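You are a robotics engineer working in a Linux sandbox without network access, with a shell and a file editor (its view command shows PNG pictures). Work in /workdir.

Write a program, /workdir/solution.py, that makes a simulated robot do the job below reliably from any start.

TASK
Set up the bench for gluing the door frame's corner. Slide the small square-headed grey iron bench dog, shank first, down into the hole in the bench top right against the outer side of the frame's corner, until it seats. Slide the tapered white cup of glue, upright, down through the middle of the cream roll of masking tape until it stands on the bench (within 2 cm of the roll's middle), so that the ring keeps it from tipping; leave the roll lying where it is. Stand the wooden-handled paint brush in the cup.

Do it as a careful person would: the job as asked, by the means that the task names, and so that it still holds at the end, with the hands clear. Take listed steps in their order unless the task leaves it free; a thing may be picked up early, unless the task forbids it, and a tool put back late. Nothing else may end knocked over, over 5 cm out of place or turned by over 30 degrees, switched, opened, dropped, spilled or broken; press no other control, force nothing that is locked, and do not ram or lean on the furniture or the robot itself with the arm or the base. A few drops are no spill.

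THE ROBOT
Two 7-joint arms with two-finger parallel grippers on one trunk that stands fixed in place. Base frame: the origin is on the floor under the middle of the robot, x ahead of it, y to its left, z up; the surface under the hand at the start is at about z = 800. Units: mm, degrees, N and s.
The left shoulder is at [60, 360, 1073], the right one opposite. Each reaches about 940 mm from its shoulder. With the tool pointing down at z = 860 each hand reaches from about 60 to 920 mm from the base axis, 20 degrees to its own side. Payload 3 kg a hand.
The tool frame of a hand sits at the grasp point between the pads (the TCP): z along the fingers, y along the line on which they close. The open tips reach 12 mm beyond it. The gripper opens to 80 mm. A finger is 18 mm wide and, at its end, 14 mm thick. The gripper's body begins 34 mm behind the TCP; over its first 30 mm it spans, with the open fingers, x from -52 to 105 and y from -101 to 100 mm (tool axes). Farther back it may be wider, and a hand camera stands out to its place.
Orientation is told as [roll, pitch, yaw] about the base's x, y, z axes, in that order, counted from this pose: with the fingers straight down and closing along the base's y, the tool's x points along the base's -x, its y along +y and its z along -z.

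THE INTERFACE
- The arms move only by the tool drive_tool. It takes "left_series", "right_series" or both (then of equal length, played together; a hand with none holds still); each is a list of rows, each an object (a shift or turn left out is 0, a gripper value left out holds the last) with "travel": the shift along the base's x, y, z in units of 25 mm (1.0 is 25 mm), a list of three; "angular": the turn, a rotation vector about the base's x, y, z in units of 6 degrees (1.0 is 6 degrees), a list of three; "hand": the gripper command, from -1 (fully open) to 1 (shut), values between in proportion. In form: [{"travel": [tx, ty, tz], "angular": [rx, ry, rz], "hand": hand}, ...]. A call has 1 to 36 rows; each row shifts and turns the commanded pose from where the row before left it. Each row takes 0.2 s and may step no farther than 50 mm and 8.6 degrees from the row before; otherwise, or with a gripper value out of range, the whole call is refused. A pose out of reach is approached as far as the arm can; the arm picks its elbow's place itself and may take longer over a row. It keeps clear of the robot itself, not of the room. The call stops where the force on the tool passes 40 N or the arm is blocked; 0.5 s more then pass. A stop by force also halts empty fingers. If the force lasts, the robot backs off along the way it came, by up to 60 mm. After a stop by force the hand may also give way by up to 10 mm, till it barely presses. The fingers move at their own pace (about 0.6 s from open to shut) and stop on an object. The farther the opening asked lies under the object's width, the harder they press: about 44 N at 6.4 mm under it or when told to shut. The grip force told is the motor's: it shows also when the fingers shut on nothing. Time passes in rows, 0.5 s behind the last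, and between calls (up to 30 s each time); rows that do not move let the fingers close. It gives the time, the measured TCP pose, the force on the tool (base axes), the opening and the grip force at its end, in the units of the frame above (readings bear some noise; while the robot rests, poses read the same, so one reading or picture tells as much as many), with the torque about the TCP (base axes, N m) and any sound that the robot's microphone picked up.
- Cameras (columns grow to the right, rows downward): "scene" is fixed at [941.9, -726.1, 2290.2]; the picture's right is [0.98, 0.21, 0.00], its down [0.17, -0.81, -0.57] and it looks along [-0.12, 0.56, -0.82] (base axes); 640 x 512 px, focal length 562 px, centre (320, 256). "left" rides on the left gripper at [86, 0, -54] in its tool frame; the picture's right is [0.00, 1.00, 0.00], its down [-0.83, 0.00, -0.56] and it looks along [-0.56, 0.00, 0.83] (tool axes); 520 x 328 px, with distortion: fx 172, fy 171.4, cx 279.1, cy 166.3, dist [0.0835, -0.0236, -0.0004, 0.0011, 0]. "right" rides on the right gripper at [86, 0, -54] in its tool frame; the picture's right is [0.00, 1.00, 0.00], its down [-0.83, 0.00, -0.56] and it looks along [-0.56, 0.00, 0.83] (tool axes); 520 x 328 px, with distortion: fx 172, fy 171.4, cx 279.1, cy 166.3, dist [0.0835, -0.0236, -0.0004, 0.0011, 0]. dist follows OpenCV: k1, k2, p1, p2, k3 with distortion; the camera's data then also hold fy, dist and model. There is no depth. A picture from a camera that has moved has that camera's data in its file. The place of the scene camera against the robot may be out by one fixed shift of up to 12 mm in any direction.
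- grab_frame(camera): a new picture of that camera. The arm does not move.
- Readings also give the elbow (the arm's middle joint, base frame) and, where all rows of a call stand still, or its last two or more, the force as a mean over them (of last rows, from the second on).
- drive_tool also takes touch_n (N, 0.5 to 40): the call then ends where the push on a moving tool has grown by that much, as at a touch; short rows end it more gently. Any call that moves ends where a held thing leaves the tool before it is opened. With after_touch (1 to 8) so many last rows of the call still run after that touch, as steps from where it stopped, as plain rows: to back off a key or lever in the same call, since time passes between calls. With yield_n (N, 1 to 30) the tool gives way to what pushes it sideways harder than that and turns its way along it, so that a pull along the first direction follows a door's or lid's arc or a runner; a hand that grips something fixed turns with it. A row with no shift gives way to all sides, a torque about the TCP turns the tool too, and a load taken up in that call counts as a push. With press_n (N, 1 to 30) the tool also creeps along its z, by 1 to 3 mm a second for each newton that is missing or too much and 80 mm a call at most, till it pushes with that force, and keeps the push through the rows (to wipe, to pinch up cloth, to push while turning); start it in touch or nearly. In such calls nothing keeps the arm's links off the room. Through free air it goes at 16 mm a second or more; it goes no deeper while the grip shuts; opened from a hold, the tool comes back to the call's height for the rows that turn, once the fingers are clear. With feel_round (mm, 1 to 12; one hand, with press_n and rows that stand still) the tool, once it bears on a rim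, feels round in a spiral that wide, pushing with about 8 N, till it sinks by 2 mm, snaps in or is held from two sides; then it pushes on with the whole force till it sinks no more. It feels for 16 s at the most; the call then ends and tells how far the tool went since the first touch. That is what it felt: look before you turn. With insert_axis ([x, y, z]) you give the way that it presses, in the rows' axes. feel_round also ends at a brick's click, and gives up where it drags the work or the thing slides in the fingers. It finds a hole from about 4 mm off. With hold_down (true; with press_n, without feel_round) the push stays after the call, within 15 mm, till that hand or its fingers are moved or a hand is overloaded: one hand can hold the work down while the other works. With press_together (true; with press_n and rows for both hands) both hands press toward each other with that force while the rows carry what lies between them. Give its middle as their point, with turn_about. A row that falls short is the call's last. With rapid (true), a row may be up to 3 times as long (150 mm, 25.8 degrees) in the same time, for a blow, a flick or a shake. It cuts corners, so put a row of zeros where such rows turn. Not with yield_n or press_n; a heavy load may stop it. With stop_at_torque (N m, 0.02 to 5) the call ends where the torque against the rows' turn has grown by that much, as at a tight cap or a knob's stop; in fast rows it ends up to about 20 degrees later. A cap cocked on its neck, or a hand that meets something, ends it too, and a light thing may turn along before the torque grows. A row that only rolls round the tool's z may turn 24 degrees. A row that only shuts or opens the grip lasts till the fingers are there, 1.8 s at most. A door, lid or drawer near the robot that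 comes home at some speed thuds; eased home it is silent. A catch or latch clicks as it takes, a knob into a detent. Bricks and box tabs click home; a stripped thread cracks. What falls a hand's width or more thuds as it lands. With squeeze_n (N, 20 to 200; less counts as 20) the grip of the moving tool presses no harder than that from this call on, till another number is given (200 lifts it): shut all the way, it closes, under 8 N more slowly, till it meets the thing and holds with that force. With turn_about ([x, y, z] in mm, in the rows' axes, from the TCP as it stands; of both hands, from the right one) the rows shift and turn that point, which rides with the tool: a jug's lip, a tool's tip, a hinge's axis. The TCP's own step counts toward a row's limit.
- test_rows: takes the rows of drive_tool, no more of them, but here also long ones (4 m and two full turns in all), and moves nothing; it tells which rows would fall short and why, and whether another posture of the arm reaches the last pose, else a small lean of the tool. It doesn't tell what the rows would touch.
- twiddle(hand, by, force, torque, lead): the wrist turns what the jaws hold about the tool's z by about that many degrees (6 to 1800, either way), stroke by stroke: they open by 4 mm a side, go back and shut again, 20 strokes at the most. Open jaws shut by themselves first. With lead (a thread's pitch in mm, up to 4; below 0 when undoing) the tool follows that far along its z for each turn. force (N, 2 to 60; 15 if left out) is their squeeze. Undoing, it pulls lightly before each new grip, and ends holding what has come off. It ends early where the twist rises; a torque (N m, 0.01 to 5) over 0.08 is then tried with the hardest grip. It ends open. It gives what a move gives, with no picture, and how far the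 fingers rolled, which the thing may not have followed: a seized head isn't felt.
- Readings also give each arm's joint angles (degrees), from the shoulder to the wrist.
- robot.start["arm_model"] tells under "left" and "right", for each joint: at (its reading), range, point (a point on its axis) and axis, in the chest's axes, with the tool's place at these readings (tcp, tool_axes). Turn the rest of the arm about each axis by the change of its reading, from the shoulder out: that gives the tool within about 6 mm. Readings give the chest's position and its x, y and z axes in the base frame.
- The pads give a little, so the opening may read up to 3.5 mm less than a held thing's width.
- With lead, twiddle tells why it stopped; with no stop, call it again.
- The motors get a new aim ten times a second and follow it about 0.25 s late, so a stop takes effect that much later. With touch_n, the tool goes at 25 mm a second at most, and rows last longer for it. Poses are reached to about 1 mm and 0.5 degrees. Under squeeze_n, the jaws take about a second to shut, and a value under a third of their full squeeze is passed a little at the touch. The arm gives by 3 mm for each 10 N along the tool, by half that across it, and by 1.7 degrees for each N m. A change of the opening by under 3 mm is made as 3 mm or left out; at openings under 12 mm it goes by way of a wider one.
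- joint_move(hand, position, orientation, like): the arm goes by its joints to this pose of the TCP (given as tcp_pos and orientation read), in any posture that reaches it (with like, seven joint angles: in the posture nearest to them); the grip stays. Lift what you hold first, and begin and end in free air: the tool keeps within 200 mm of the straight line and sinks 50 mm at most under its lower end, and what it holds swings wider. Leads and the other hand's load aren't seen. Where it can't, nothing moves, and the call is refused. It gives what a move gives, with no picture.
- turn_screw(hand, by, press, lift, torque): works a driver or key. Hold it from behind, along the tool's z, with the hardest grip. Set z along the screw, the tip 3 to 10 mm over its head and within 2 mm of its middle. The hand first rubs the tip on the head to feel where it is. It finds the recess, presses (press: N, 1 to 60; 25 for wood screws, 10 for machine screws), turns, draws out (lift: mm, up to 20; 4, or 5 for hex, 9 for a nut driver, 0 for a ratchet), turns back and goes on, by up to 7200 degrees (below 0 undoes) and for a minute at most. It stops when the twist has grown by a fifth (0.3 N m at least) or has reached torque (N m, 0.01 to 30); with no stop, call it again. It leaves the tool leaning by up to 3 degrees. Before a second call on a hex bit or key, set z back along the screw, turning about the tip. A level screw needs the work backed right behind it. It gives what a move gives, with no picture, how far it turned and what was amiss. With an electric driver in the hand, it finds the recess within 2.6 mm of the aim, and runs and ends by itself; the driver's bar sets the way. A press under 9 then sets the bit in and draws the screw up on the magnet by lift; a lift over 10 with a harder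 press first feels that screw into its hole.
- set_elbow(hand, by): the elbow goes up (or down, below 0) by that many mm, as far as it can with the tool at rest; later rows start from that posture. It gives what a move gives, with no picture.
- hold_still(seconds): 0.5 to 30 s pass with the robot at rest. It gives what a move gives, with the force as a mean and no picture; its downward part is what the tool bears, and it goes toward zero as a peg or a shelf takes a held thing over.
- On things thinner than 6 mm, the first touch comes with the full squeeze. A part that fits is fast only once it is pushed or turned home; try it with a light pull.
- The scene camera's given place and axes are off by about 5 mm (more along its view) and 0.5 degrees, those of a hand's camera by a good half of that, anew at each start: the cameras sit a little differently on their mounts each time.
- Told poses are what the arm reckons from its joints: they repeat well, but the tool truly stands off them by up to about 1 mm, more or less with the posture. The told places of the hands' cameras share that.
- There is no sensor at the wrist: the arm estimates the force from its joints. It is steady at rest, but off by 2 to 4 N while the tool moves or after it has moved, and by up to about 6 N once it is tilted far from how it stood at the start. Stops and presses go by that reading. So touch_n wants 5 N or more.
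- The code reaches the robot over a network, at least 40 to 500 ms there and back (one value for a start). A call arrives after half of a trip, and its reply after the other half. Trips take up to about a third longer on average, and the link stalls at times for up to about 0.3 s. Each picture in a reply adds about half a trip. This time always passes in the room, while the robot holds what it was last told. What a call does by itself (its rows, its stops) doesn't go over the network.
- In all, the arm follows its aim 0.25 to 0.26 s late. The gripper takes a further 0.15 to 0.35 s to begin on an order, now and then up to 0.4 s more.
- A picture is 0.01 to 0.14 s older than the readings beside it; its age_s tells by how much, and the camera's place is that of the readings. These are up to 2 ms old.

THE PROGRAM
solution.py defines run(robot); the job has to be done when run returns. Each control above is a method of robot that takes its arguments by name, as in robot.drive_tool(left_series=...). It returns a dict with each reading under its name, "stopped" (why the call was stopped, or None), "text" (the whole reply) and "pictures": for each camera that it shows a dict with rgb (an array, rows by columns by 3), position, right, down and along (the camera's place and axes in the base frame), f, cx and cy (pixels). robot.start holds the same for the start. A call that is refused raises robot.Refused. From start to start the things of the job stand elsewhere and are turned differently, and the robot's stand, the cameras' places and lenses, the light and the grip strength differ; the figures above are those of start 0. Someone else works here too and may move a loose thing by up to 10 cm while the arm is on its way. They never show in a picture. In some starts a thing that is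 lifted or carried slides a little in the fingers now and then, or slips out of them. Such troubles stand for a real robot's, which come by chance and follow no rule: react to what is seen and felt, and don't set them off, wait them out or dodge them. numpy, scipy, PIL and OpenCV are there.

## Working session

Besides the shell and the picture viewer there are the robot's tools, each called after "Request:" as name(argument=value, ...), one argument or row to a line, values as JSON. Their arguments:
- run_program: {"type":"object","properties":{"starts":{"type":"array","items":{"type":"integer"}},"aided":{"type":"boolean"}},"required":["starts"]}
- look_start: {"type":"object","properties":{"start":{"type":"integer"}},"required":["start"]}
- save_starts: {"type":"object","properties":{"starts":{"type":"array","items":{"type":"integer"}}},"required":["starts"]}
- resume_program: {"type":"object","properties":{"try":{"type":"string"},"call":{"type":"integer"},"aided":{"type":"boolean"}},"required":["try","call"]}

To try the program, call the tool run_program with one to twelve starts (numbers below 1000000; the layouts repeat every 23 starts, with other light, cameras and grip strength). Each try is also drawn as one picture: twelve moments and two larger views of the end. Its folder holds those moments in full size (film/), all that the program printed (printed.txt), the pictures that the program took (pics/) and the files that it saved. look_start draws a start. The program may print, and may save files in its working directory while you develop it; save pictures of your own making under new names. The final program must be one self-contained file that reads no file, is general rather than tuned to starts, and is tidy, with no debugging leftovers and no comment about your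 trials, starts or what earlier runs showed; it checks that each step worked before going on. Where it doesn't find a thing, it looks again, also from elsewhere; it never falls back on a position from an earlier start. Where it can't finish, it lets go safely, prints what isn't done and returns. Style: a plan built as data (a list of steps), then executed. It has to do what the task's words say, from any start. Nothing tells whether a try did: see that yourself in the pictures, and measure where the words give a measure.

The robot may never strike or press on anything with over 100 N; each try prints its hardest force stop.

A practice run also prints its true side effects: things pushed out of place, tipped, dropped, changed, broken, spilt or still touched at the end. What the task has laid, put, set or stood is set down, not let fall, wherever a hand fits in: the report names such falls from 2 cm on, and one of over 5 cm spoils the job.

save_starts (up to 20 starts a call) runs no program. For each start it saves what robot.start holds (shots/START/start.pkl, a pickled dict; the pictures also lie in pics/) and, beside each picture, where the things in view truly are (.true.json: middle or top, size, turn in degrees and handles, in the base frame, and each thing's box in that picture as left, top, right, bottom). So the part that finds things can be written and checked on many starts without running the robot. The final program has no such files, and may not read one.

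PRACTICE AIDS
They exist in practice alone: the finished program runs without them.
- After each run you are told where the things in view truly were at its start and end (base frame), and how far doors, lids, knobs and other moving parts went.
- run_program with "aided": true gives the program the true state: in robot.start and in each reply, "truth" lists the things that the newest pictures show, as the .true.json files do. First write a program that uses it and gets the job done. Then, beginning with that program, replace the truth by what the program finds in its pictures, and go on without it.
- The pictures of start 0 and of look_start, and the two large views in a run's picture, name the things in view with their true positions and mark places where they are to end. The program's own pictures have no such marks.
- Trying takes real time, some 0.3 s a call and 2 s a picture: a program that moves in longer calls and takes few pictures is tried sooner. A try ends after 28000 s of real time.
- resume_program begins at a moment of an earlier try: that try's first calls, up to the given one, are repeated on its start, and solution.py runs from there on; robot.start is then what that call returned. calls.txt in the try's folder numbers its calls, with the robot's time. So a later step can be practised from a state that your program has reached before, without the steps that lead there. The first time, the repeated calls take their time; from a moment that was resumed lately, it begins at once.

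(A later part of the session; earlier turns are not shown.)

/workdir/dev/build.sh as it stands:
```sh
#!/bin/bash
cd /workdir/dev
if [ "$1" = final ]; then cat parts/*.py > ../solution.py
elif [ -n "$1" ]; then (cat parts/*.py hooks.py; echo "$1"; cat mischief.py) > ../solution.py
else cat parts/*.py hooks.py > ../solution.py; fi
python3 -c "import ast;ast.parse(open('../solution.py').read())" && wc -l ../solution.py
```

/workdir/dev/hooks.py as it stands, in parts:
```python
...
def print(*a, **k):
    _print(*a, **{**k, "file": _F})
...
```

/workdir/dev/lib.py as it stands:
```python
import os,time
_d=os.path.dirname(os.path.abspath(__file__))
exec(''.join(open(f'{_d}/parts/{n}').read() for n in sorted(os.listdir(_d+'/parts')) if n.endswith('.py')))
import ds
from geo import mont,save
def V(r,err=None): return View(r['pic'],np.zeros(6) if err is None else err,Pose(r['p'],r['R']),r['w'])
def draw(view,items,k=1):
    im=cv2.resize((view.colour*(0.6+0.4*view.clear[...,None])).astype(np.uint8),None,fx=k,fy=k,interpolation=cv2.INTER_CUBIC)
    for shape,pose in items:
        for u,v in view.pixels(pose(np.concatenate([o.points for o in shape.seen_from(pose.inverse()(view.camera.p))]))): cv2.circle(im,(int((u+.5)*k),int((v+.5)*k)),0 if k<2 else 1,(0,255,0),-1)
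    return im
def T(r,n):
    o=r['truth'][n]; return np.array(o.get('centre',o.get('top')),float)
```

View /workdir/runs/039_start75/film.png

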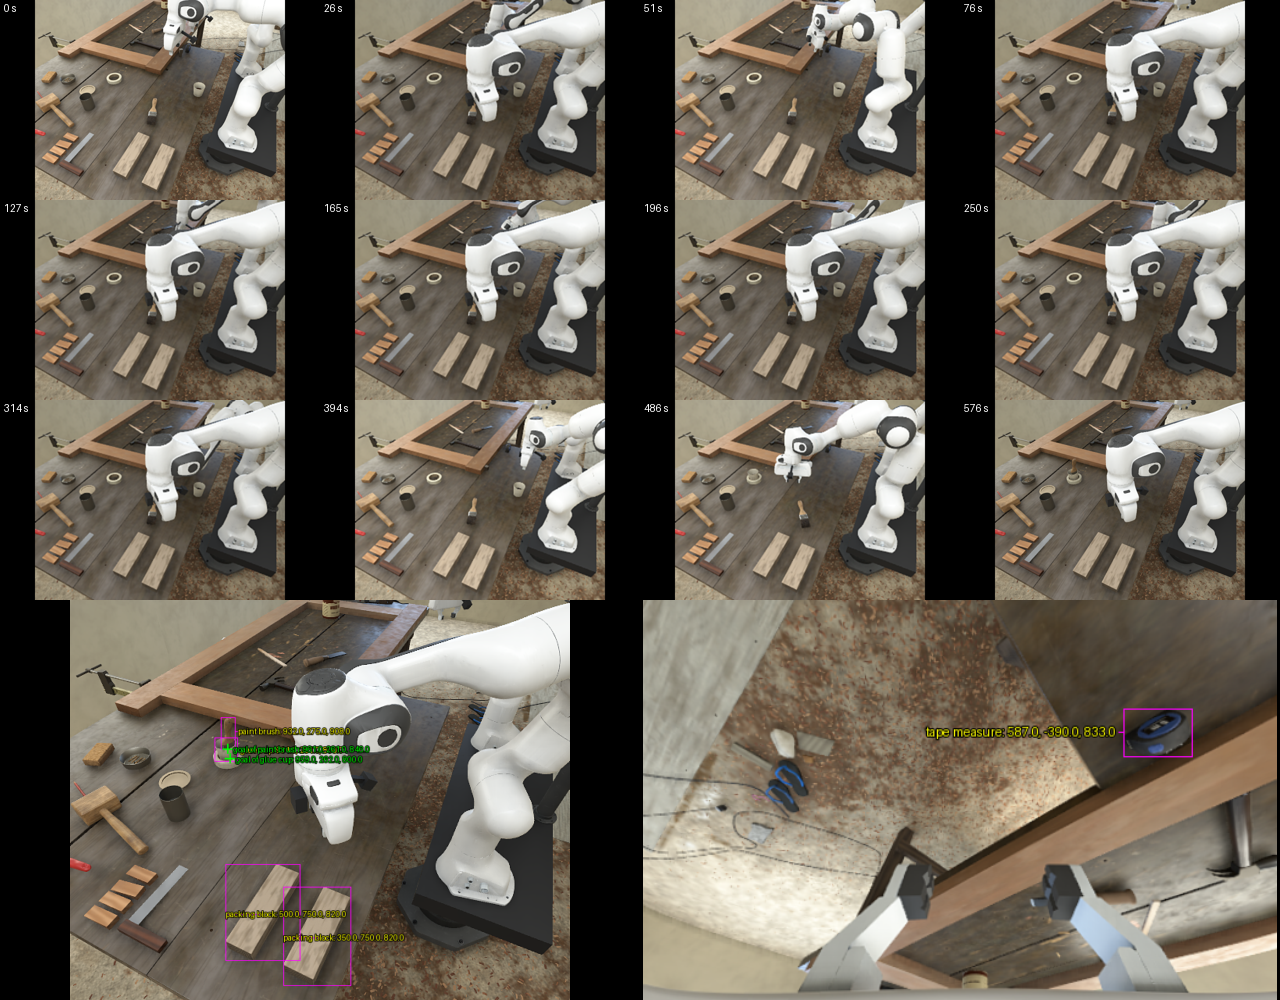

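View /workdir/runs/039_start78/film.png

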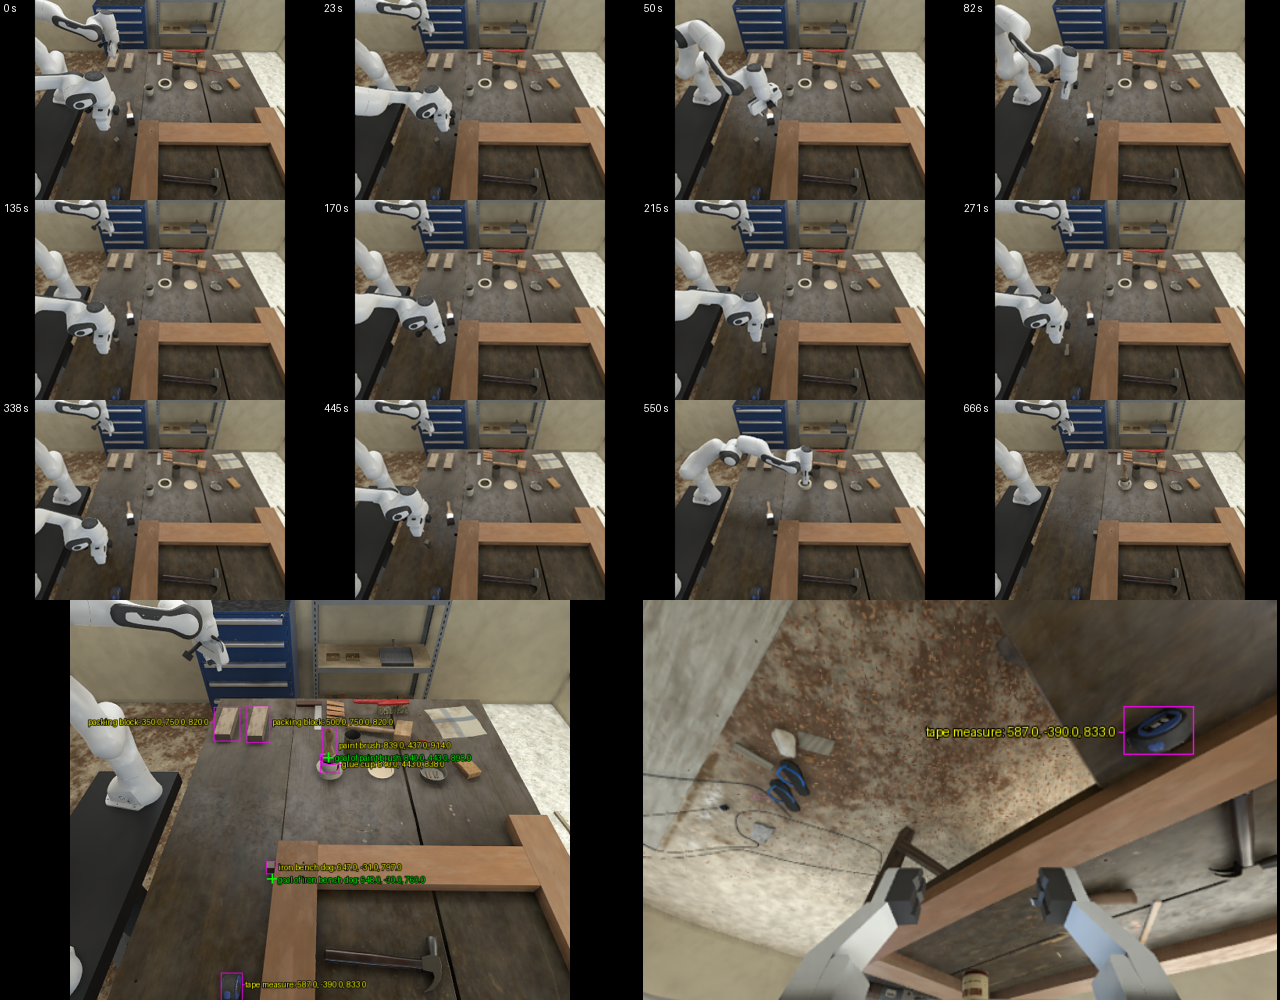

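View /workdir/runs/039_start83/film.png

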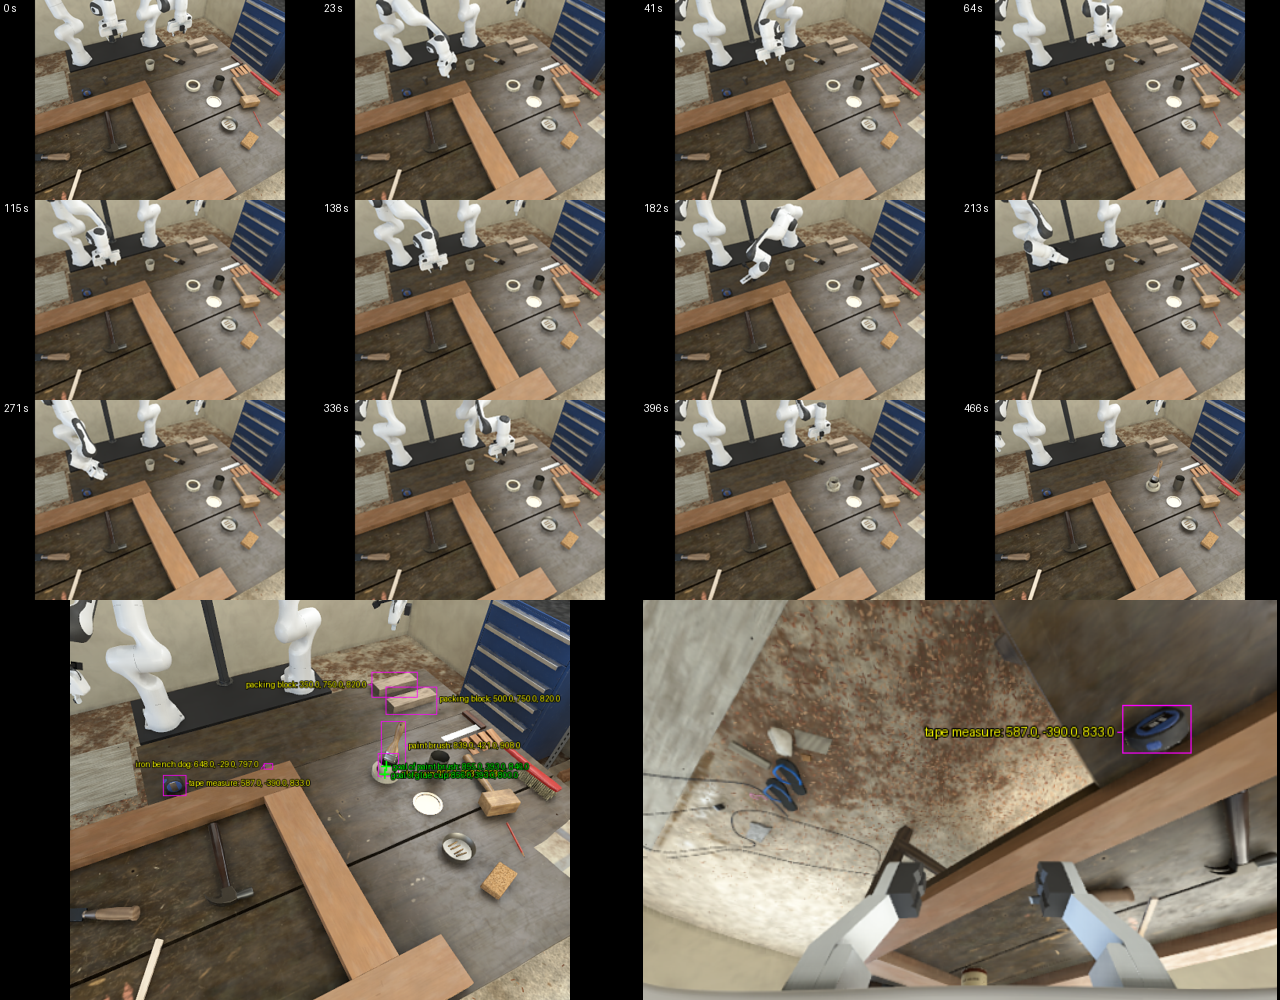

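```bash
cd /workdir; ls runs/039_start83; cat dev/t11.py; grep -n -i -E 'stop|force|refus' runs/039_start83/calls.txt | cut -c1-260 | head -30; head -5 runs/039_start83/calls.txt | cut -c1-300
```

```text
calls.txt
film
film.png
pics
printed.txt
solution.py
from lib import *
import pickle,sys
# usage: t11.py run i j k ... draws the believed things
D=pickle.load(open(f'../runs/{sys.argv[1]}/data.pkl','rb')); ims=[]
for i in map(int,sys.argv[2:]):
    r=D[i]; v=V(r,r['err'])
    items=[(globals()[k],Pose(p,R)) for k,p,R in r['things'].values() if k in globals() and k not in('CORNER','STANDING_BRUSH')]
    im=draw(v,items); cv2.putText(im,str(i),(5,20),0,0.6,(255,255,0),2); ims.append(im); print(i,r['tag'],r['p'].round(),v.camera.p.round())
save('a.png',mont(ims,3))
1 3.0 s drive_tool
2 4.6 s drive_tool
3 5.7 s hold_still
4 5.8 s grab_frame
5 7.4 s drive_tool
```

```bash
cd /workdir; cat runs/039_start83/calls.txt | sed -n 60,175p | awk '{printf "%s %s %s | ", $1,$2,$4} END{print ""}'; ls runs/039_start83/pics | tr '\n' ' '; echo; ls runs/039_start83/film; cat runs/039_start83/printed.txt; ls runs/039_start75/pics | tr '\n' ' '; ls runs/039_start75/film
```

```text
60 108.2 drive_tool | 61 109.3 hold_still | 62 109.4 grab_frame | 63 113.5 drive_tool | 64 114.6 hold_still | 65 114.7 grab_frame | 66 118.5 drive_tool | 67 120.2 joint_move | 68 121.8 drive_tool | 69 123.2 drive_tool | 70 124.2 hold_still | 71 124.3 grab_frame | 72 125.2 drive_tool | 73 127.8 drive_tool | 74 129.5 drive_tool | 75 132.5 drive_tool | 76 133.8 drive_tool | 77 135.2 drive_tool | 78 136.2 drive_tool | 79 137.6 drive_tool | 80 138.7 hold_still | 81 138.7 grab_frame | 82 142.4 drive_tool | 83 143.4 hold_still | 84 143.5 grab_frame | 85 148.5 drive_tool | 86 149.6 hold_still | 87 149.6 grab_frame | 88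 158.4 drive_tool | 89 160.2 joint_move | 90 161.1 drive_tool | 91 162.0 drive_tool | 92 165.7 joint_move | 93 167.6 drive_tool | 94 169.5 drive_tool | 95 170.6 hold_still | 96 170.7 grab_frame | 97 171.6 drive_tool | 98 174.7 drive_tool | 99 175.9 drive_tool | 100 181.7 drive_tool | 101 183.1 drive_tool | 102 184.0 drive_tool | 103 185.1 drive_tool | 104 186.3 drive_tool | 105 187.5 drive_tool | 106 189.3 drive_tool | 107 191.8 joint_move | 108 192.8 drive_tool | 109 196.5 drive_tool | 110 197.6 hold_still | 111 197.6 grab_frame | 112 202.1 drive_tool | 113 203.2 hold_still | 114 203.3 grab_frame | 115 208.5 drive_tool | 116 212.9 joint_move | 117 214.6 drive_tool | 118 215.8 drive_tool | 119 216.9 hold_still | 120 217.0 grab_frame | 121 217.8 drive_tool | 122 221.0 drive_tool | 123 222.3 drive_tool | 124 228.1 drive_tool | 125 228.9 drive_tool | 126 230.7 drive_tool | 127 233.2 drive_tool | 128 234.3 drive_tool | 129 235.7 drive_tool | 130 237.1 drive_tool | 131 239.5 joint_move | 132 240.9 drive_tool | 133 242.0 hold_still | 134 242.0 grab_frame | 135 245.3 drive_tool | 136 246.4 hold_still | 137 246.5 grab_frame | 138 251.2 drive_tool | 139 253.0 joint_move | 140 254.6 drive_tool | 141 256.1 drive_tool | 142 257.2 hold_still | 143 257.3 grab_frame | 144 258.2 drive_tool | 145 261.6 drive_tool | 146 263.5 drive_tool | 147 271.3 drive_tool | 148 272.0 drive_tool | 149 273.8 drive_tool | 150 276.1 drive_tool | 151 277.2 drive_tool | 152 278.6 drive_tool | 153 280.0 drive_tool | 154 283.8 joint_move | 155 285.0 drive_tool | 156 286.0 hold_still | 157 286.1 grab_frame | 158 289.7 drive_tool | 159 290.8 hold_still | 160 290.9 grab_frame | 161 294.6 drive_tool | 162 295.4 drive_tool | 163 296.4 hold_still | 164 296.5 grab_frame | 165 297.4 drive_tool | 166 300.1 drive_tool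 | 167 302.0 drive_tool | 168 305.8 drive_tool | 169 307.3 drive_tool | 170 308.1 drive_tool | 171 310.5 drive_tool | 172 312.9 drive_tool | 173 314.6 drive_tool | 174 315.7 drive_tool | 175 317.1 drive_tool | 
000_left.json 000_left.png 000_right.json 000_right.png 000_scene.json 000_scene.png 005_right.json 005_right.png 011_right.json 011_right.png 017_right.json 017_right.png 023_right.json 023_right.png 033_left.json 033_left.png 039_left.json 039_left.png 045_left.json 045_left.png 051_left.json 051_left.png 055_left.json 055_left.png 058_left.json 058_left.png 069_right.json 069_right.png 072_right.json 072_right.png 076_right.json 076_right.png 080_right.json 080_right.png 087_right.json 087_right.png 099_right.json 099_right.png 102_right.json 102_right.png 106_right.json 106_right.png 117_left.json 117_left.png 134_right.json 134_right.png 138_right.json 138_right.png 145_right.json 145_right.png 161_right.json 161_right.png 164_right.json 164_right.png 171_right.json 171_right.png 187_right.json 187_right.png 190_right.json 190_right.png 194_right.json 194_right.png 210_right.json 210_right.png 215_right.json 215_right.png 224_left.json 224_left.png 227_left.json 227_left.png 232_left.json 232_left.png 235_left.json 235_left.png 240_left.json 240_left.png 244_left.json 244_left.png 248_left.json 248_left.png 257_left.json 257_left.png 260_left.json 260_left.png 265_left.json 265_left.png 269_left.json 269_left.png 275_left.json 275_left.png 279_left.json 279_left.png 284_left.json 284_left.png 293_left.json 293_left.png 295_left.json 295_left.png 297_left.json 297_left.png 304_left.json 304_left.png 309_left.json 309_left.png 
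00_0s.png
01_23s.png
02_41s.png
03_64s.png
04_115s.png
05_138s.png
06_182s.png
07_213s.png
08_271s.png
09_336s.png
10_396s.png
11_466s.png
seat the bench dog in the hole: the right hand was stopped in row 13 (right hand): the held thing left the tool; the commanded pose is now the measured one
seat the bench dog in the hole: the left hand fell short of its goal
Done: the dog is seated, the cup stands in the roll and the brush in the cup.
000_left.json 000_left.png 000_right.json 000_right.png 000_scene.json 000_scene.png 005_right.json 005_right.png 011_right.json 011_right.png 017_right.json 017_right.png 023_right.json 023_right.png 033_left.json 033_left.png 039_left.json 039_left.png 045_left.json 045_left.png 052_left.json 052_left.png 055_left.json 055_left.png 059_left.json 059_left.png 069_right.json 069_right.png 072_right.json 072_right.png 076_right.json 076_right.png 080_right.json 080_right.png 087_right.json 087_right.png 099_right.json 099_right.png 103_right.json 103_right.png 110_right.json 110_right.png 127_right.json 127_right.png 130_right.json 130_right.png 137_right.json 137_right.png 151_right.json 151_right.png 154_right.json 154_right.png 161_right.json 161_right.png 174_right.json 174_right.png 178_right.json 178_right.png 184_right.json 184_right.png 200_right.json 200_right.png 203_right.json 203_right.png 208_right.json 208_right.png 223_right.json 223_right.png 228_right.json 228_right.png 237_left.json 237_left.png 240_left.json 240_left.png 246_left.json 246_left.png 249_left.json 249_left.png 256_left.json 256_left.png 260_left.json 260_left.png 264_left.json 264_left.png 275_left.json 275_left.png 278_left.json 278_left.png 284_left.json 284_left.png 287_left.json 287_left.png 293_left.json 293_left.png 302_left.json 302_left.png 305_left.json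 305_left.png 310_left.json 310_left.png 313_left.json 313_left.png 318_left.json 318_left.png 322_left.json 322_left.png 326_left.json 326_left.png 335_left.json 335_left.png 337_left.json 337_left.png 339_left.json 339_left.png 346_left.json 346_left.png 349_left.json 349_left.png 00_0s.png
01_26s.png
02_51s.png
03_76s.png
04_127s.png
05_165s.png
06_196s.png
07_250s.png
08_314s.png
09_394s.png
10_486s.png
11_576s.png
```

```bash
cd /workdir; python3 - <<'EOF'
import cv2, numpy as np
def rd(p,s=(640,404)): return cv2.resize(cv2.imread(p),s)
a=[rd('runs/039_start75/pics/223_right.png'),rd('runs/039_start75/pics/228_right.png')]
b=[rd('runs/039_start83/pics/117_left.png'),rd('runs/039_start83/pics/134_right.png')]
c=[rd('runs/039_start83/film/06_182s.png',(640,512)),rd('runs/039_start83/film/07_213s.png',(640,512))]
cv2.imwrite('dev/a.png',np.vstack([np.hstack(a),np.hstack(b),np.hstack(c)]))
EOF
cp solution.py dev/final_039.py
cat > solution.py <<'EOF'
def run(robot):
    print(robot.start["text"][:1500])
EOF
```

```text
(no output)
```

View /workdir/dev/a.png

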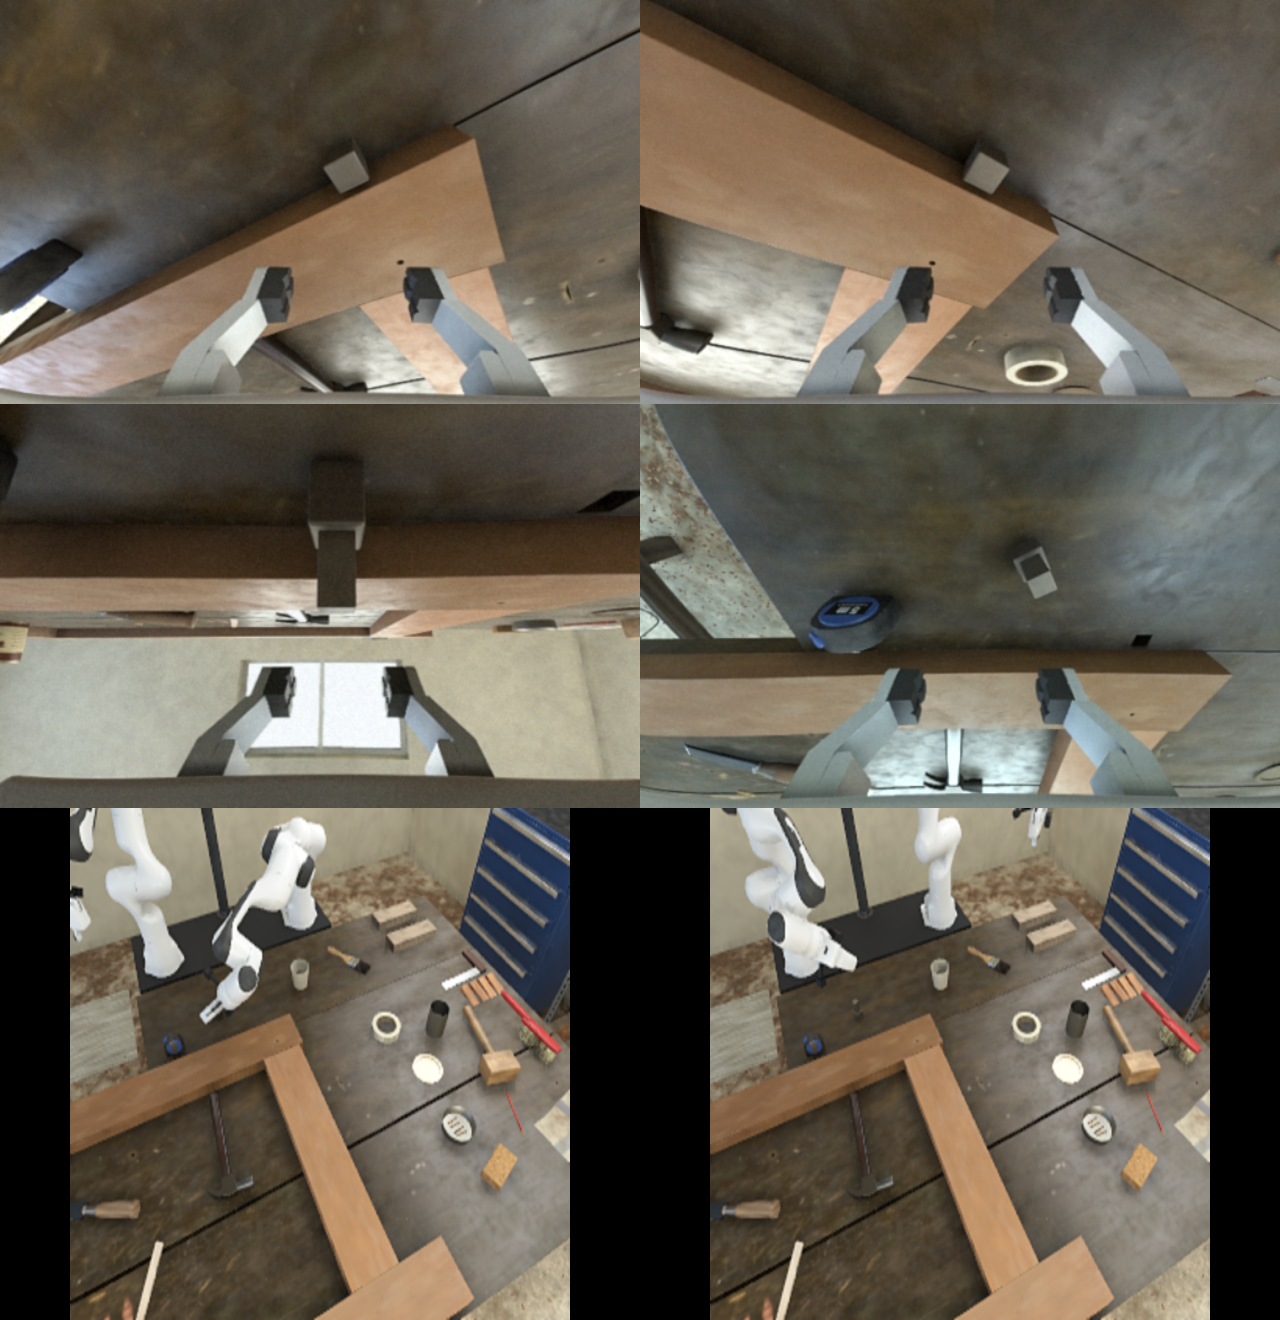

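Request:
resume_program(
  try="039_start83",
  call=100,
  aided=true,
)

```text
start 83: the program ran to its end; ended at 182 s after 0 calls; force stops 0; side effects: bench dog is still touched; picture: runs/040_start83/film.png
truly, at the start (base frame, mm): iron bench dog middle [533.0, -229.0, 837.0], turned -54.0 degrees; dog hole top [648.0, -30.0, 760.0], turned -90.0 degrees; glue cup middle [505.0, 170.0, 838.0], turned 73.0 degrees; bench end top [1130.0, 600.0, 800.0], turned -90.0 degrees; paint brush middle [483.0, 417.0, 808.0], turned 29.0 degrees; packing block middle [500.0, 750.0, 820.0], turned -90.0 degrees; masking tape middle [856.0, 393.0, 812.0], turned -90.0 degrees
truly, at the end (base frame, mm): iron bench dog middle [517.0, -201.0, 838.0], turned 119.0 degrees; dog hole top [648.0, -30.0, 760.0], turned -90.0 degrees; glue cup middle [505.0, 170.0, 838.0], turned 73.0 degrees; bench end top [1130.0, 600.0, 800.0], turned -90.0 degrees; paint brush middle [483.0, 417.0, 808.0], turned 29.0 degrees; tape measure middle [587.0, -390.0, 833.0], turned -90.0 degrees
time_s: 181.7
left_tcp_pos: [528.6, -194.2, 867.1]
left_orientation: [-1.1, 45.4, 28.3]
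left_ft_force: [13.3, 0.9, 34.3]
left_wrist_torque: [-0.22, 0.51, 0.22]
left_grip_width: 18.9
left_grip_force: 42.1
left_joint angles: [21.5, 62.5, 31.1, 63.1, 15.6, 75.7, 63.7]
left_elbow: [335.9, 206.0, 1155.9]
right_tcp_pos: [380.3, -599.3, 1150.6]
right_orientation: [-0.2, 0.2, -40.3]
right_ft_force: [0.0, -0.4, -0.1]
right_wrist_torque: [0.1, 0.02, -0.01]
right_grip_width: 53.6
right_grip_force: 0.0
right_joint angles: [-17.5, -29.8, -16.1, 135.2, -8.4, 74.0, 11.1]
right_elbow: [-31.3, -355.0, 1387.0]
left joints allow a turn about the tool's z of: [290.0, -60.0]
chest position: [-0.4, 0.1, 1073.1]
chest axes: [[1.0, 0.0, 0.0003], [0.0, 1.0, -0.0002], [-0.0003, 0.0002, 1.0]]
```

```bash
cd /workdir; dev/build.sh final; cmp solution.py dev/final_039.py && echo same
```

```text
1494 ../solution.py
same
```

Request:
run_program(
  starts=[86,87,88,89,90,91,92,93,94,95,96,97],
  aided=false,
)

```text
start 86: the program ran to its end; ended at 266 s after 175 calls; force stops 0; side effects: none; picture: runs/041_start86/film.png
truly, at the start (base frame, mm): iron bench dog middle [526.0, -299.0, 837.0], turned 176.0 degrees; dog hole top [648.0, -130.0, 760.0], turned -90.0 degrees; glue cup middle [573.0, 83.0, 838.0], turned 128.0 degrees; bench end top [1130.0, 500.0, 800.0], turned -90.0 degrees; paint brush middle [611.0, 279.0, 808.0], turned 85.0 degrees; masking tape middle [728.0, 313.0, 812.0], turned -90.0 degrees
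truly, at the end (base frame, mm): iron bench dog middle [648.0, -131.0, 797.0], turned 180.0 degrees; dog hole top [648.0, -130.0, 760.0], turned -90.0 degrees; glue cup middle [730.0, 312.0, 838.0], turned 128.0 degrees; bench end top [1130.0, 500.0, 800.0], turned -90.0 degrees; paint brush middle [733.0, 344.0, 908.0], turned -96.0 degrees; packing block middle [350.0, 650.0, 820.0], turned -90.0 degrees; packing block middle [500.0, 650.0, 820.0], turned -90.0 degrees; tape measure middle [587.0, -490.0, 833.0], turned -90.0 degrees
Done: the dog is seated, the cup stands in the roll and the brush in the cup.

start 87: the program ran to its end; ended at 325 s after 177 calls; force stops 0; side effects: none; picture: runs/041_start87/film.png
truly, at the start (base frame, mm): iron bench dog middle [473.0, -425.0, 837.0], turned -173.0 degrees; dog hole top [598.0, -80.0, 760.0], turned -90.0 degrees; glue cup middle [479.0, 77.0, 838.0], turned 21.0 degrees; bench end top [1080.0, 550.0, 800.0], turned -90.0 degrees; paint brush middle [679.0, 309.0, 808.0], turned 66.0 degrees; tape measure middle [537.0, -440.0, 833.0], turned -90.0 degrees
truly, at the end (base frame, mm): iron bench dog middle [598.0, -80.0, 797.0], turned -180.0 degrees; dog hole top [598.0, -80.0, 760.0], turned -90.0 degrees; glue cup middle [881.0, 262.0, 838.0], turned 20.0 degrees; bench end top [1080.0, 550.0, 800.0], turned -90.0 degrees; paint brush middle [862.0, 288.0, 908.0], turned -55.0 degrees; packing block middle [450.0, 700.0, 820.0], turned -90.0 degrees; packing block middle [300.0, 700.0, 820.0], turned -90.0 degrees; tape measure middle [537.0, -440.0, 833.0], turned -90.0 degrees
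Done: the dog is seated, the cup stands in the roll and the brush in the cup.

start 88: the program ran to its end; ended at 265 s after 173 calls; force stops 0; side effects: none; picture: runs/041_start88/film.png
truly, at the start (base frame, mm): iron bench dog middle [550.0, -182.0, 837.0], turned 177.0 degrees; dog hole top [598.0, -80.0, 760.0], turned -90.0 degrees; glue cup middle [445.0, -107.0, 838.0], turned 21.0 degrees; bench end top [1080.0, 550.0, 800.0], turned -90.0 degrees; paint brush middle [583.0, 465.0, 808.0], turned 79.0 degrees; masking tape middle [670.0, 224.0, 812.0], turned -90.0 degrees; tape measure middle [537.0, -440.0, 833.0], turned -90.0 degrees
truly, at the end (base frame, mm): iron bench dog middle [598.0, -79.0, 797.0], turned -180.0 degrees; dog hole top [598.0, -80.0, 760.0], turned -90.0 degrees; glue cup middle [671.0, 223.0, 838.0], turned 20.0 degrees; bench end top [1080.0, 550.0, 800.0], turned -90.0 degrees; paint brush middle [678.0, 255.0, 908.0], turned -102.0 degrees; packing block middle [450.0, 700.0, 820.0], turned -90.0 degrees; packing block middle [300.0, 700.0, 820.0], turned -90.0 degrees; tape measure middle [537.0, -440.0, 833.0], turned -90.0 degrees
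Done: the dog is seated, the cup stands in the roll and the brush in the cup.

start 89: the program ran to its end; ended at 290 s after 179 calls; force stops 0; side effects: none; picture: runs/041_start89/film.png
truly, at the start (base frame, mm): iron bench dog middle [491.0, -450.0, 837.0], turned -99.0 degrees; dog hole top [598.0, -80.0, 760.0], turned -90.0 degrees; glue cup middle [369.0, 165.0, 838.0], turned 86.0 degrees; bench end top [1080.0, 550.0, 800.0], turned -90.0 degrees; paint brush middle [522.0, 442.0, 808.0], turned -29.0 degrees; masking tape middle [745.0, 277.0, 812.0], turned -90.0 degrees
truly, at the end (base frame, mm): iron bench dog middle [598.0, -81.0, 797.0], turned -91.0 degrees; dog hole top [598.0, -80.0, 760.0], turned -90.0 degrees; glue cup middle [747.0, 276.0, 838.0], turned 87.0 degrees; bench end top [1080.0, 550.0, 800.0], turned -90.0 degrees; paint brush middle [732.0, 248.0, 908.0], turned 63.0 degrees; packing block middle [450.0, 700.0, 820.0], turned -90.0 degrees; packing block middle [300.0, 700.0, 820.0], turned -90.0 degrees; tape measure middle [537.0, -440.0, 833.0], turned -90.0 degrees
Done: the dog is seated, the cup stands in the roll and the brush in the cup.

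start 90: the program ran to its end; ended at 368 s after 188 calls; force stops 0; side effects: none; picture: runs/041_start90/film.png
truly, at the start (base frame, mm): iron bench dog middle [463.0, -179.0, 837.0], turned -3.0 degrees; dog hole top [598.0, -80.0, 760.0], turned -90.0 degrees; glue cup middle [413.0, 278.0, 838.0], turned 66.0 degrees; bench end top [1080.0, 550.0, 800.0], turned -90.0 degrees; paint brush middle [509.0, 450.0, 808.0], turned -120.0 degrees
truly, at the end (base frame, mm): iron bench dog middle [598.0, -79.0, 797.0], turned -1.0 degrees; dog hole top [598.0, -80.0, 760.0], turned -90.0 degrees; glue cup middle [804.0, 204.0, 838.0], turned 97.0 degrees; bench end top [1080.0, 550.0, 800.0], turned -90.0 degrees; paint brush middle [803.0, 236.0, 908.0], turned -89.0 degrees; packing block middle [450.0, 700.0, 820.0], turned -90.0 degrees; packing block middle [300.0, 700.0, 820.0], turned -90.0 degrees; tape measure middle [537.0, -440.0, 833.0], turned -90.0 degrees
Done: the dog is seated, the cup stands in the roll and the brush in the cup.

start 91: the program ran to its end; ended at 686 s after 401 calls; force stops 0; side effects: none; picture: runs/041_start91/film.png
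truly, at the start (base frame, mm): iron bench dog middle [567.0, -391.0, 837.0], turned 83.0 degrees; dog hole top [598.0, -180.0, 760.0], turned -90.0 degrees; glue cup middle [723.0, 125.0, 838.0], turned 121.0 degrees; bench end top [1080.0, 450.0, 800.0], turned -90.0 degrees; paint brush middle [281.0, 110.0, 808.0], turned -55.0 degrees; masking tape middle [677.0, 393.0, 812.0], turned -90.0 degrees
truly, at the end (base frame, mm): iron bench dog middle [598.0, -179.0, 797.0], turned 90.0 degrees; dog hole top [598.0, -180.0, 760.0], turned -90.0 degrees; glue cup middle [680.0, 392.0, 838.0], turned 119.0 degrees; bench end top [1080.0, 450.0, 800.0], turned -90.0 degrees; paint brush middle [679.0, 360.0, 908.0], turned 89.0 degrees; packing block middle [450.0, 600.0, 820.0], turned -90.0 degrees; packing block middle [300.0, 600.0, 820.0], turned -90.0 degrees; tape measure middle [537.0, -540.0, 833.0], turned -90.0 degrees
seat the bench dog in the hole: the right hand was stopped in row 10 (right hand): the held thing left the tool; the commanded pose is now the measured one
seat the bench dog in the hole: the bench dog has moved
stand the brush in the cup: the right hand was stopped in row 11 (right hand): the held thing left the tool; the commanded pose is now the measured one
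stand the brush in the cup: the left hand was stopped in row 10 (left hand): the held thing left the tool; the commanded pose is now the measured one
Done: the dog is seated, the cup stands in the roll and the brush in the cup.

start 92: the program ran to its end; ended at 715 s after 386 calls; force stops 0; side effects: glue brush does not stay where it was left; picture: runs/041_start92/film.png
truly, at the start (base frame, mm): iron bench dog middle [454.0, -259.0, 837.0], turned 21.0 degrees; dog hole top [598.0, -80.0, 760.0], turned -90.0 degrees; glue cup middle [455.0, -90.0, 838.0], turned 171.0 degrees; bench end top [1080.0, 550.0, 800.0], turned -90.0 degrees; paint brush middle [452.0, 206.0, 808.0], turned 174.0 degrees; tape measure middle [537.0, -440.0, 833.0], turned -90.0 degrees; masking tape middle [777.0, 303.0, 812.0], turned -90.0 degrees
truly, at the end (base frame, mm): iron bench dog middle [598.0, -80.0, 797.0], turned 91.0 degrees; dog hole top [598.0, -80.0, 760.0], turned -90.0 degrees; glue cup middle [782.0, 301.0, 838.0], turned 170.0 degrees; bench end top [1080.0, 550.0, 800.0], turned -90.0 degrees; paint brush middle [756.0, 318.0, 908.0], turned -34.0 degrees; packing block middle [450.0, 700.0, 820.0], turned -90.0 degrees; packing block middle [300.0, 700.0, 820.0], turned -90.0 degrees; tape measure middle [537.0, -440.0, 833.0], turned -90.0 degrees
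seat the bench dog in the hole: the right hand was stopped in row 4 (right hand): the held thing left the tool; the commanded pose is now the measured one
seat the bench dog in the hole: the right hand was stopped in row 5 (right hand): the held thing left the tool; the commanded pose is now the measured one
seat the bench dog in the hole: the right hand was stopped in row 6 (right hand): the held thing left the tool; the commanded pose is now the measured one
seat the bench dog in the hole: the bench dog has moved
stand the brush in the cup: the brush is nowhere to be seen
Not done: stand the brush in the cup.

start 93: the program ran to its end; ended at 326 s after 206 calls; force stops 0; side effects: none; picture: runs/041_start93/film.png
truly, at the start (base frame, mm): iron bench dog middle [536.0, -276.0, 837.0], turned -17.0 degrees; dog hole top [598.0, -180.0, 760.0], turned -90.0 degrees; glue cup middle [589.0, 156.0, 838.0], turned 80.0 degrees; bench end top [1080.0, 450.0, 800.0], turned -90.0 degrees; paint brush middle [373.0, -4.0, 808.0], turned 135.0 degrees; tape measure middle [537.0, -540.0, 833.0], turned -90.0 degrees
truly, at the end (base frame, mm): iron bench dog middle [597.0, -179.0, 797.0], turned 0.0 degrees; dog hole top [598.0, -180.0, 760.0], turned -90.0 degrees; glue cup middle [885.0, 208.0, 838.0], turned 80.0 degrees; bench end top [1080.0, 450.0, 800.0], turned -90.0 degrees; paint brush middle [876.0, 239.0, 908.0], turned -74.0 degrees; packing block middle [450.0, 600.0, 820.0], turned -90.0 degrees; packing block middle [300.0, 600.0, 820.0], turned -90.0 degrees; tape measure middle [537.0, -540.0, 833.0], turned -90.0 degrees
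stand the brush in the cup: the brush is not between the fingers
Done: the dog is seated, the cup stands in the roll and the brush in the cup.

start 94: the program ran to its end; ended at 303 s after 171 calls; force stops 0; side effects: none; picture: runs/041_start94/film.png
truly, at the start (base frame, mm): iron bench dog middle [502.0, -207.0, 837.0], turned -65.0 degrees; dog hole top [598.0, -80.0, 760.0], turned -90.0 degrees; glue cup middle [496.0, 149.0, 838.0], turned -40.0 degrees; bench end top [1080.0, 550.0, 800.0], turned -90.0 degrees; paint brush middle [544.0, 465.0, 808.0], turned 34.0 degrees; tape measure middle [537.0, -440.0, 833.0], turned -90.0 degrees; masking tape middle [690.0, 305.0, 812.0], turned -90.0 degrees
truly, at the end (base frame, mm): iron bench dog middle [599.0, -80.0, 797.0], turned -90.0 degrees; dog hole top [598.0, -80.0, 760.0], turned -90.0 degrees; glue cup middle [694.0, 299.0, 838.0], turned -42.0 degrees; paint brush middle [694.0, 331.0, 908.0], turned -90.0 degrees; packing block middle [450.0, 700.0, 820.0], turned -90.0 degrees; packing block middle [300.0, 700.0, 820.0], turned -90.0 degrees; tape measure middle [537.0, -440.0, 833.0], turned -90.0 degrees
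Done: the dog is seated, the cup stands in the roll and the brush in the cup.

start 95: the program ran to its end; ended at 618 s after 338 calls; force stops 0; side effects: none; picture: runs/041_start95/film.png
truly, at the start (base frame, mm): iron bench dog middle [462.0, -401.0, 837.0], turned 8.0 degrees; dog hole top [598.0, -80.0, 760.0], turned -90.0 degrees; glue cup middle [403.0, 257.0, 838.0], turned -177.0 degrees; bench end top [1080.0, 550.0, 800.0], turned -90.0 degrees; paint brush middle [272.0, 397.0, 808.0], turned 107.0 degrees
truly, at the end (base frame, mm): iron bench dog middle [598.0, -80.0, 797.0], turned 0.0 degrees; dog hole top [598.0, -80.0, 760.0], turned -90.0 degrees; glue cup middle [776.0, 390.0, 838.0], turned -179.0 degrees; bench end top [1080.0, 550.0, 800.0], turned -90.0 degrees; paint brush middle [766.0, 421.0, 908.0], turned -72.0 degrees; packing block middle [450.0, 700.0, 820.0], turned -90.0 degrees; packing block middle [300.0, 700.0, 820.0], turned -90.0 degrees; tape measure middle [537.0, -440.0, 833.0], turned -90.0 degrees
seat the bench dog in the hole: the right hand was stopped in row 5 (right hand): the held thing left the tool; the commanded pose is now the measured one
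stand the brush in the cup: the right hand was stopped in row 11 (right hand): the held thing left the tool; the commanded pose is now the measured one
stand the brush in the cup: the right hand was stopped in row 5 (right hand): the held thing left the tool; the commanded pose is now the measured one
Done: the dog is seated, the cup stands in the roll and the brush in the cup.

start 96: the program ran to its end; ended at 293 s after 179 calls; force stops 0; side effects: none; picture: runs/041_start96/film.png
truly, at the start (base frame, mm): iron bench dog middle [581.0, -384.0, 837.0], turned 48.0 degrees; dog hole top [598.0, -130.0, 760.0], turned -90.0 degrees; glue cup middle [503.0, -155.0, 838.0], turned -85.0 degrees; bench end top [1080.0, 500.0, 800.0], turned -90.0 degrees; paint brush middle [311.0, 230.0, 808.0], turned -151.0 degrees; masking tape middle [661.0, 336.0, 812.0], turned -90.0 degrees; tape measure middle [537.0, -490.0, 833.0], turned -90.0 degrees
truly, at the end (base frame, mm): iron bench dog middle [598.0, -130.0, 797.0], turned 90.0 degrees; dog hole top [598.0, -130.0, 760.0], turned -90.0 degrees; glue cup middle [663.0, 335.0, 838.0], turned -87.0 degrees; bench end top [1080.0, 500.0, 800.0], turned -90.0 degrees; paint brush middle [635.0, 320.0, 907.0], turned 29.0 degrees; packing block middle [450.0, 650.0, 820.0], turned -90.0 degrees; packing block middle [300.0, 650.0, 820.0], turned -90.0 degrees; tape measure middle [537.0, -490.0, 833.0], turned -90.0 degrees
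Done: the dog is seated, the cup stands in the roll and the brush in the cup.

start 97: the program ran to its end; ended at 399 s after 200 calls; force stops 0; side effects: none; picture: runs/041_start97/film.png
truly, at the start (base frame, mm): iron bench dog middle [462.0, -296.0, 837.0], turned -126.0 degrees; dog hole top [598.0, -130.0, 760.0], turned -90.0 degrees; glue cup middle [450.0, -89.0, 838.0], turned -15.0 degrees; bench end top [1080.0, 500.0, 800.0], turned -90.0 degrees; paint brush middle [462.0, 348.0, 808.0], turned 137.0 degrees; masking tape middle [662.0, 223.0, 812.0], turned -90.0 degrees; tape measure middle [537.0, -490.0, 833.0], turned -90.0 degrees
truly, at the end (base frame, mm): iron bench dog middle [598.0, -131.0, 797.0], turned -90.0 degrees; dog hole top [598.0, -130.0, 760.0], turned -90.0 degrees; glue cup middle [664.0, 220.0, 838.0], turned -15.0 degrees; bench end top [1080.0, 500.0, 800.0], turned -90.0 degrees; paint brush middle [638.0, 239.0, 908.0], turned -38.0 degrees; packing block middle [450.0, 650.0, 820.0], turned -90.0 degrees; packing block middle [300.0, 650.0, 820.0], turned -90.0 degrees; tape measure middle [537.0, -490.0, 833.0], turned -90.0 degrees
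stand the brush in the cup: the brush has moved
Done: the dog is seated, the cup stands in the roll and the brush in the cup.
```

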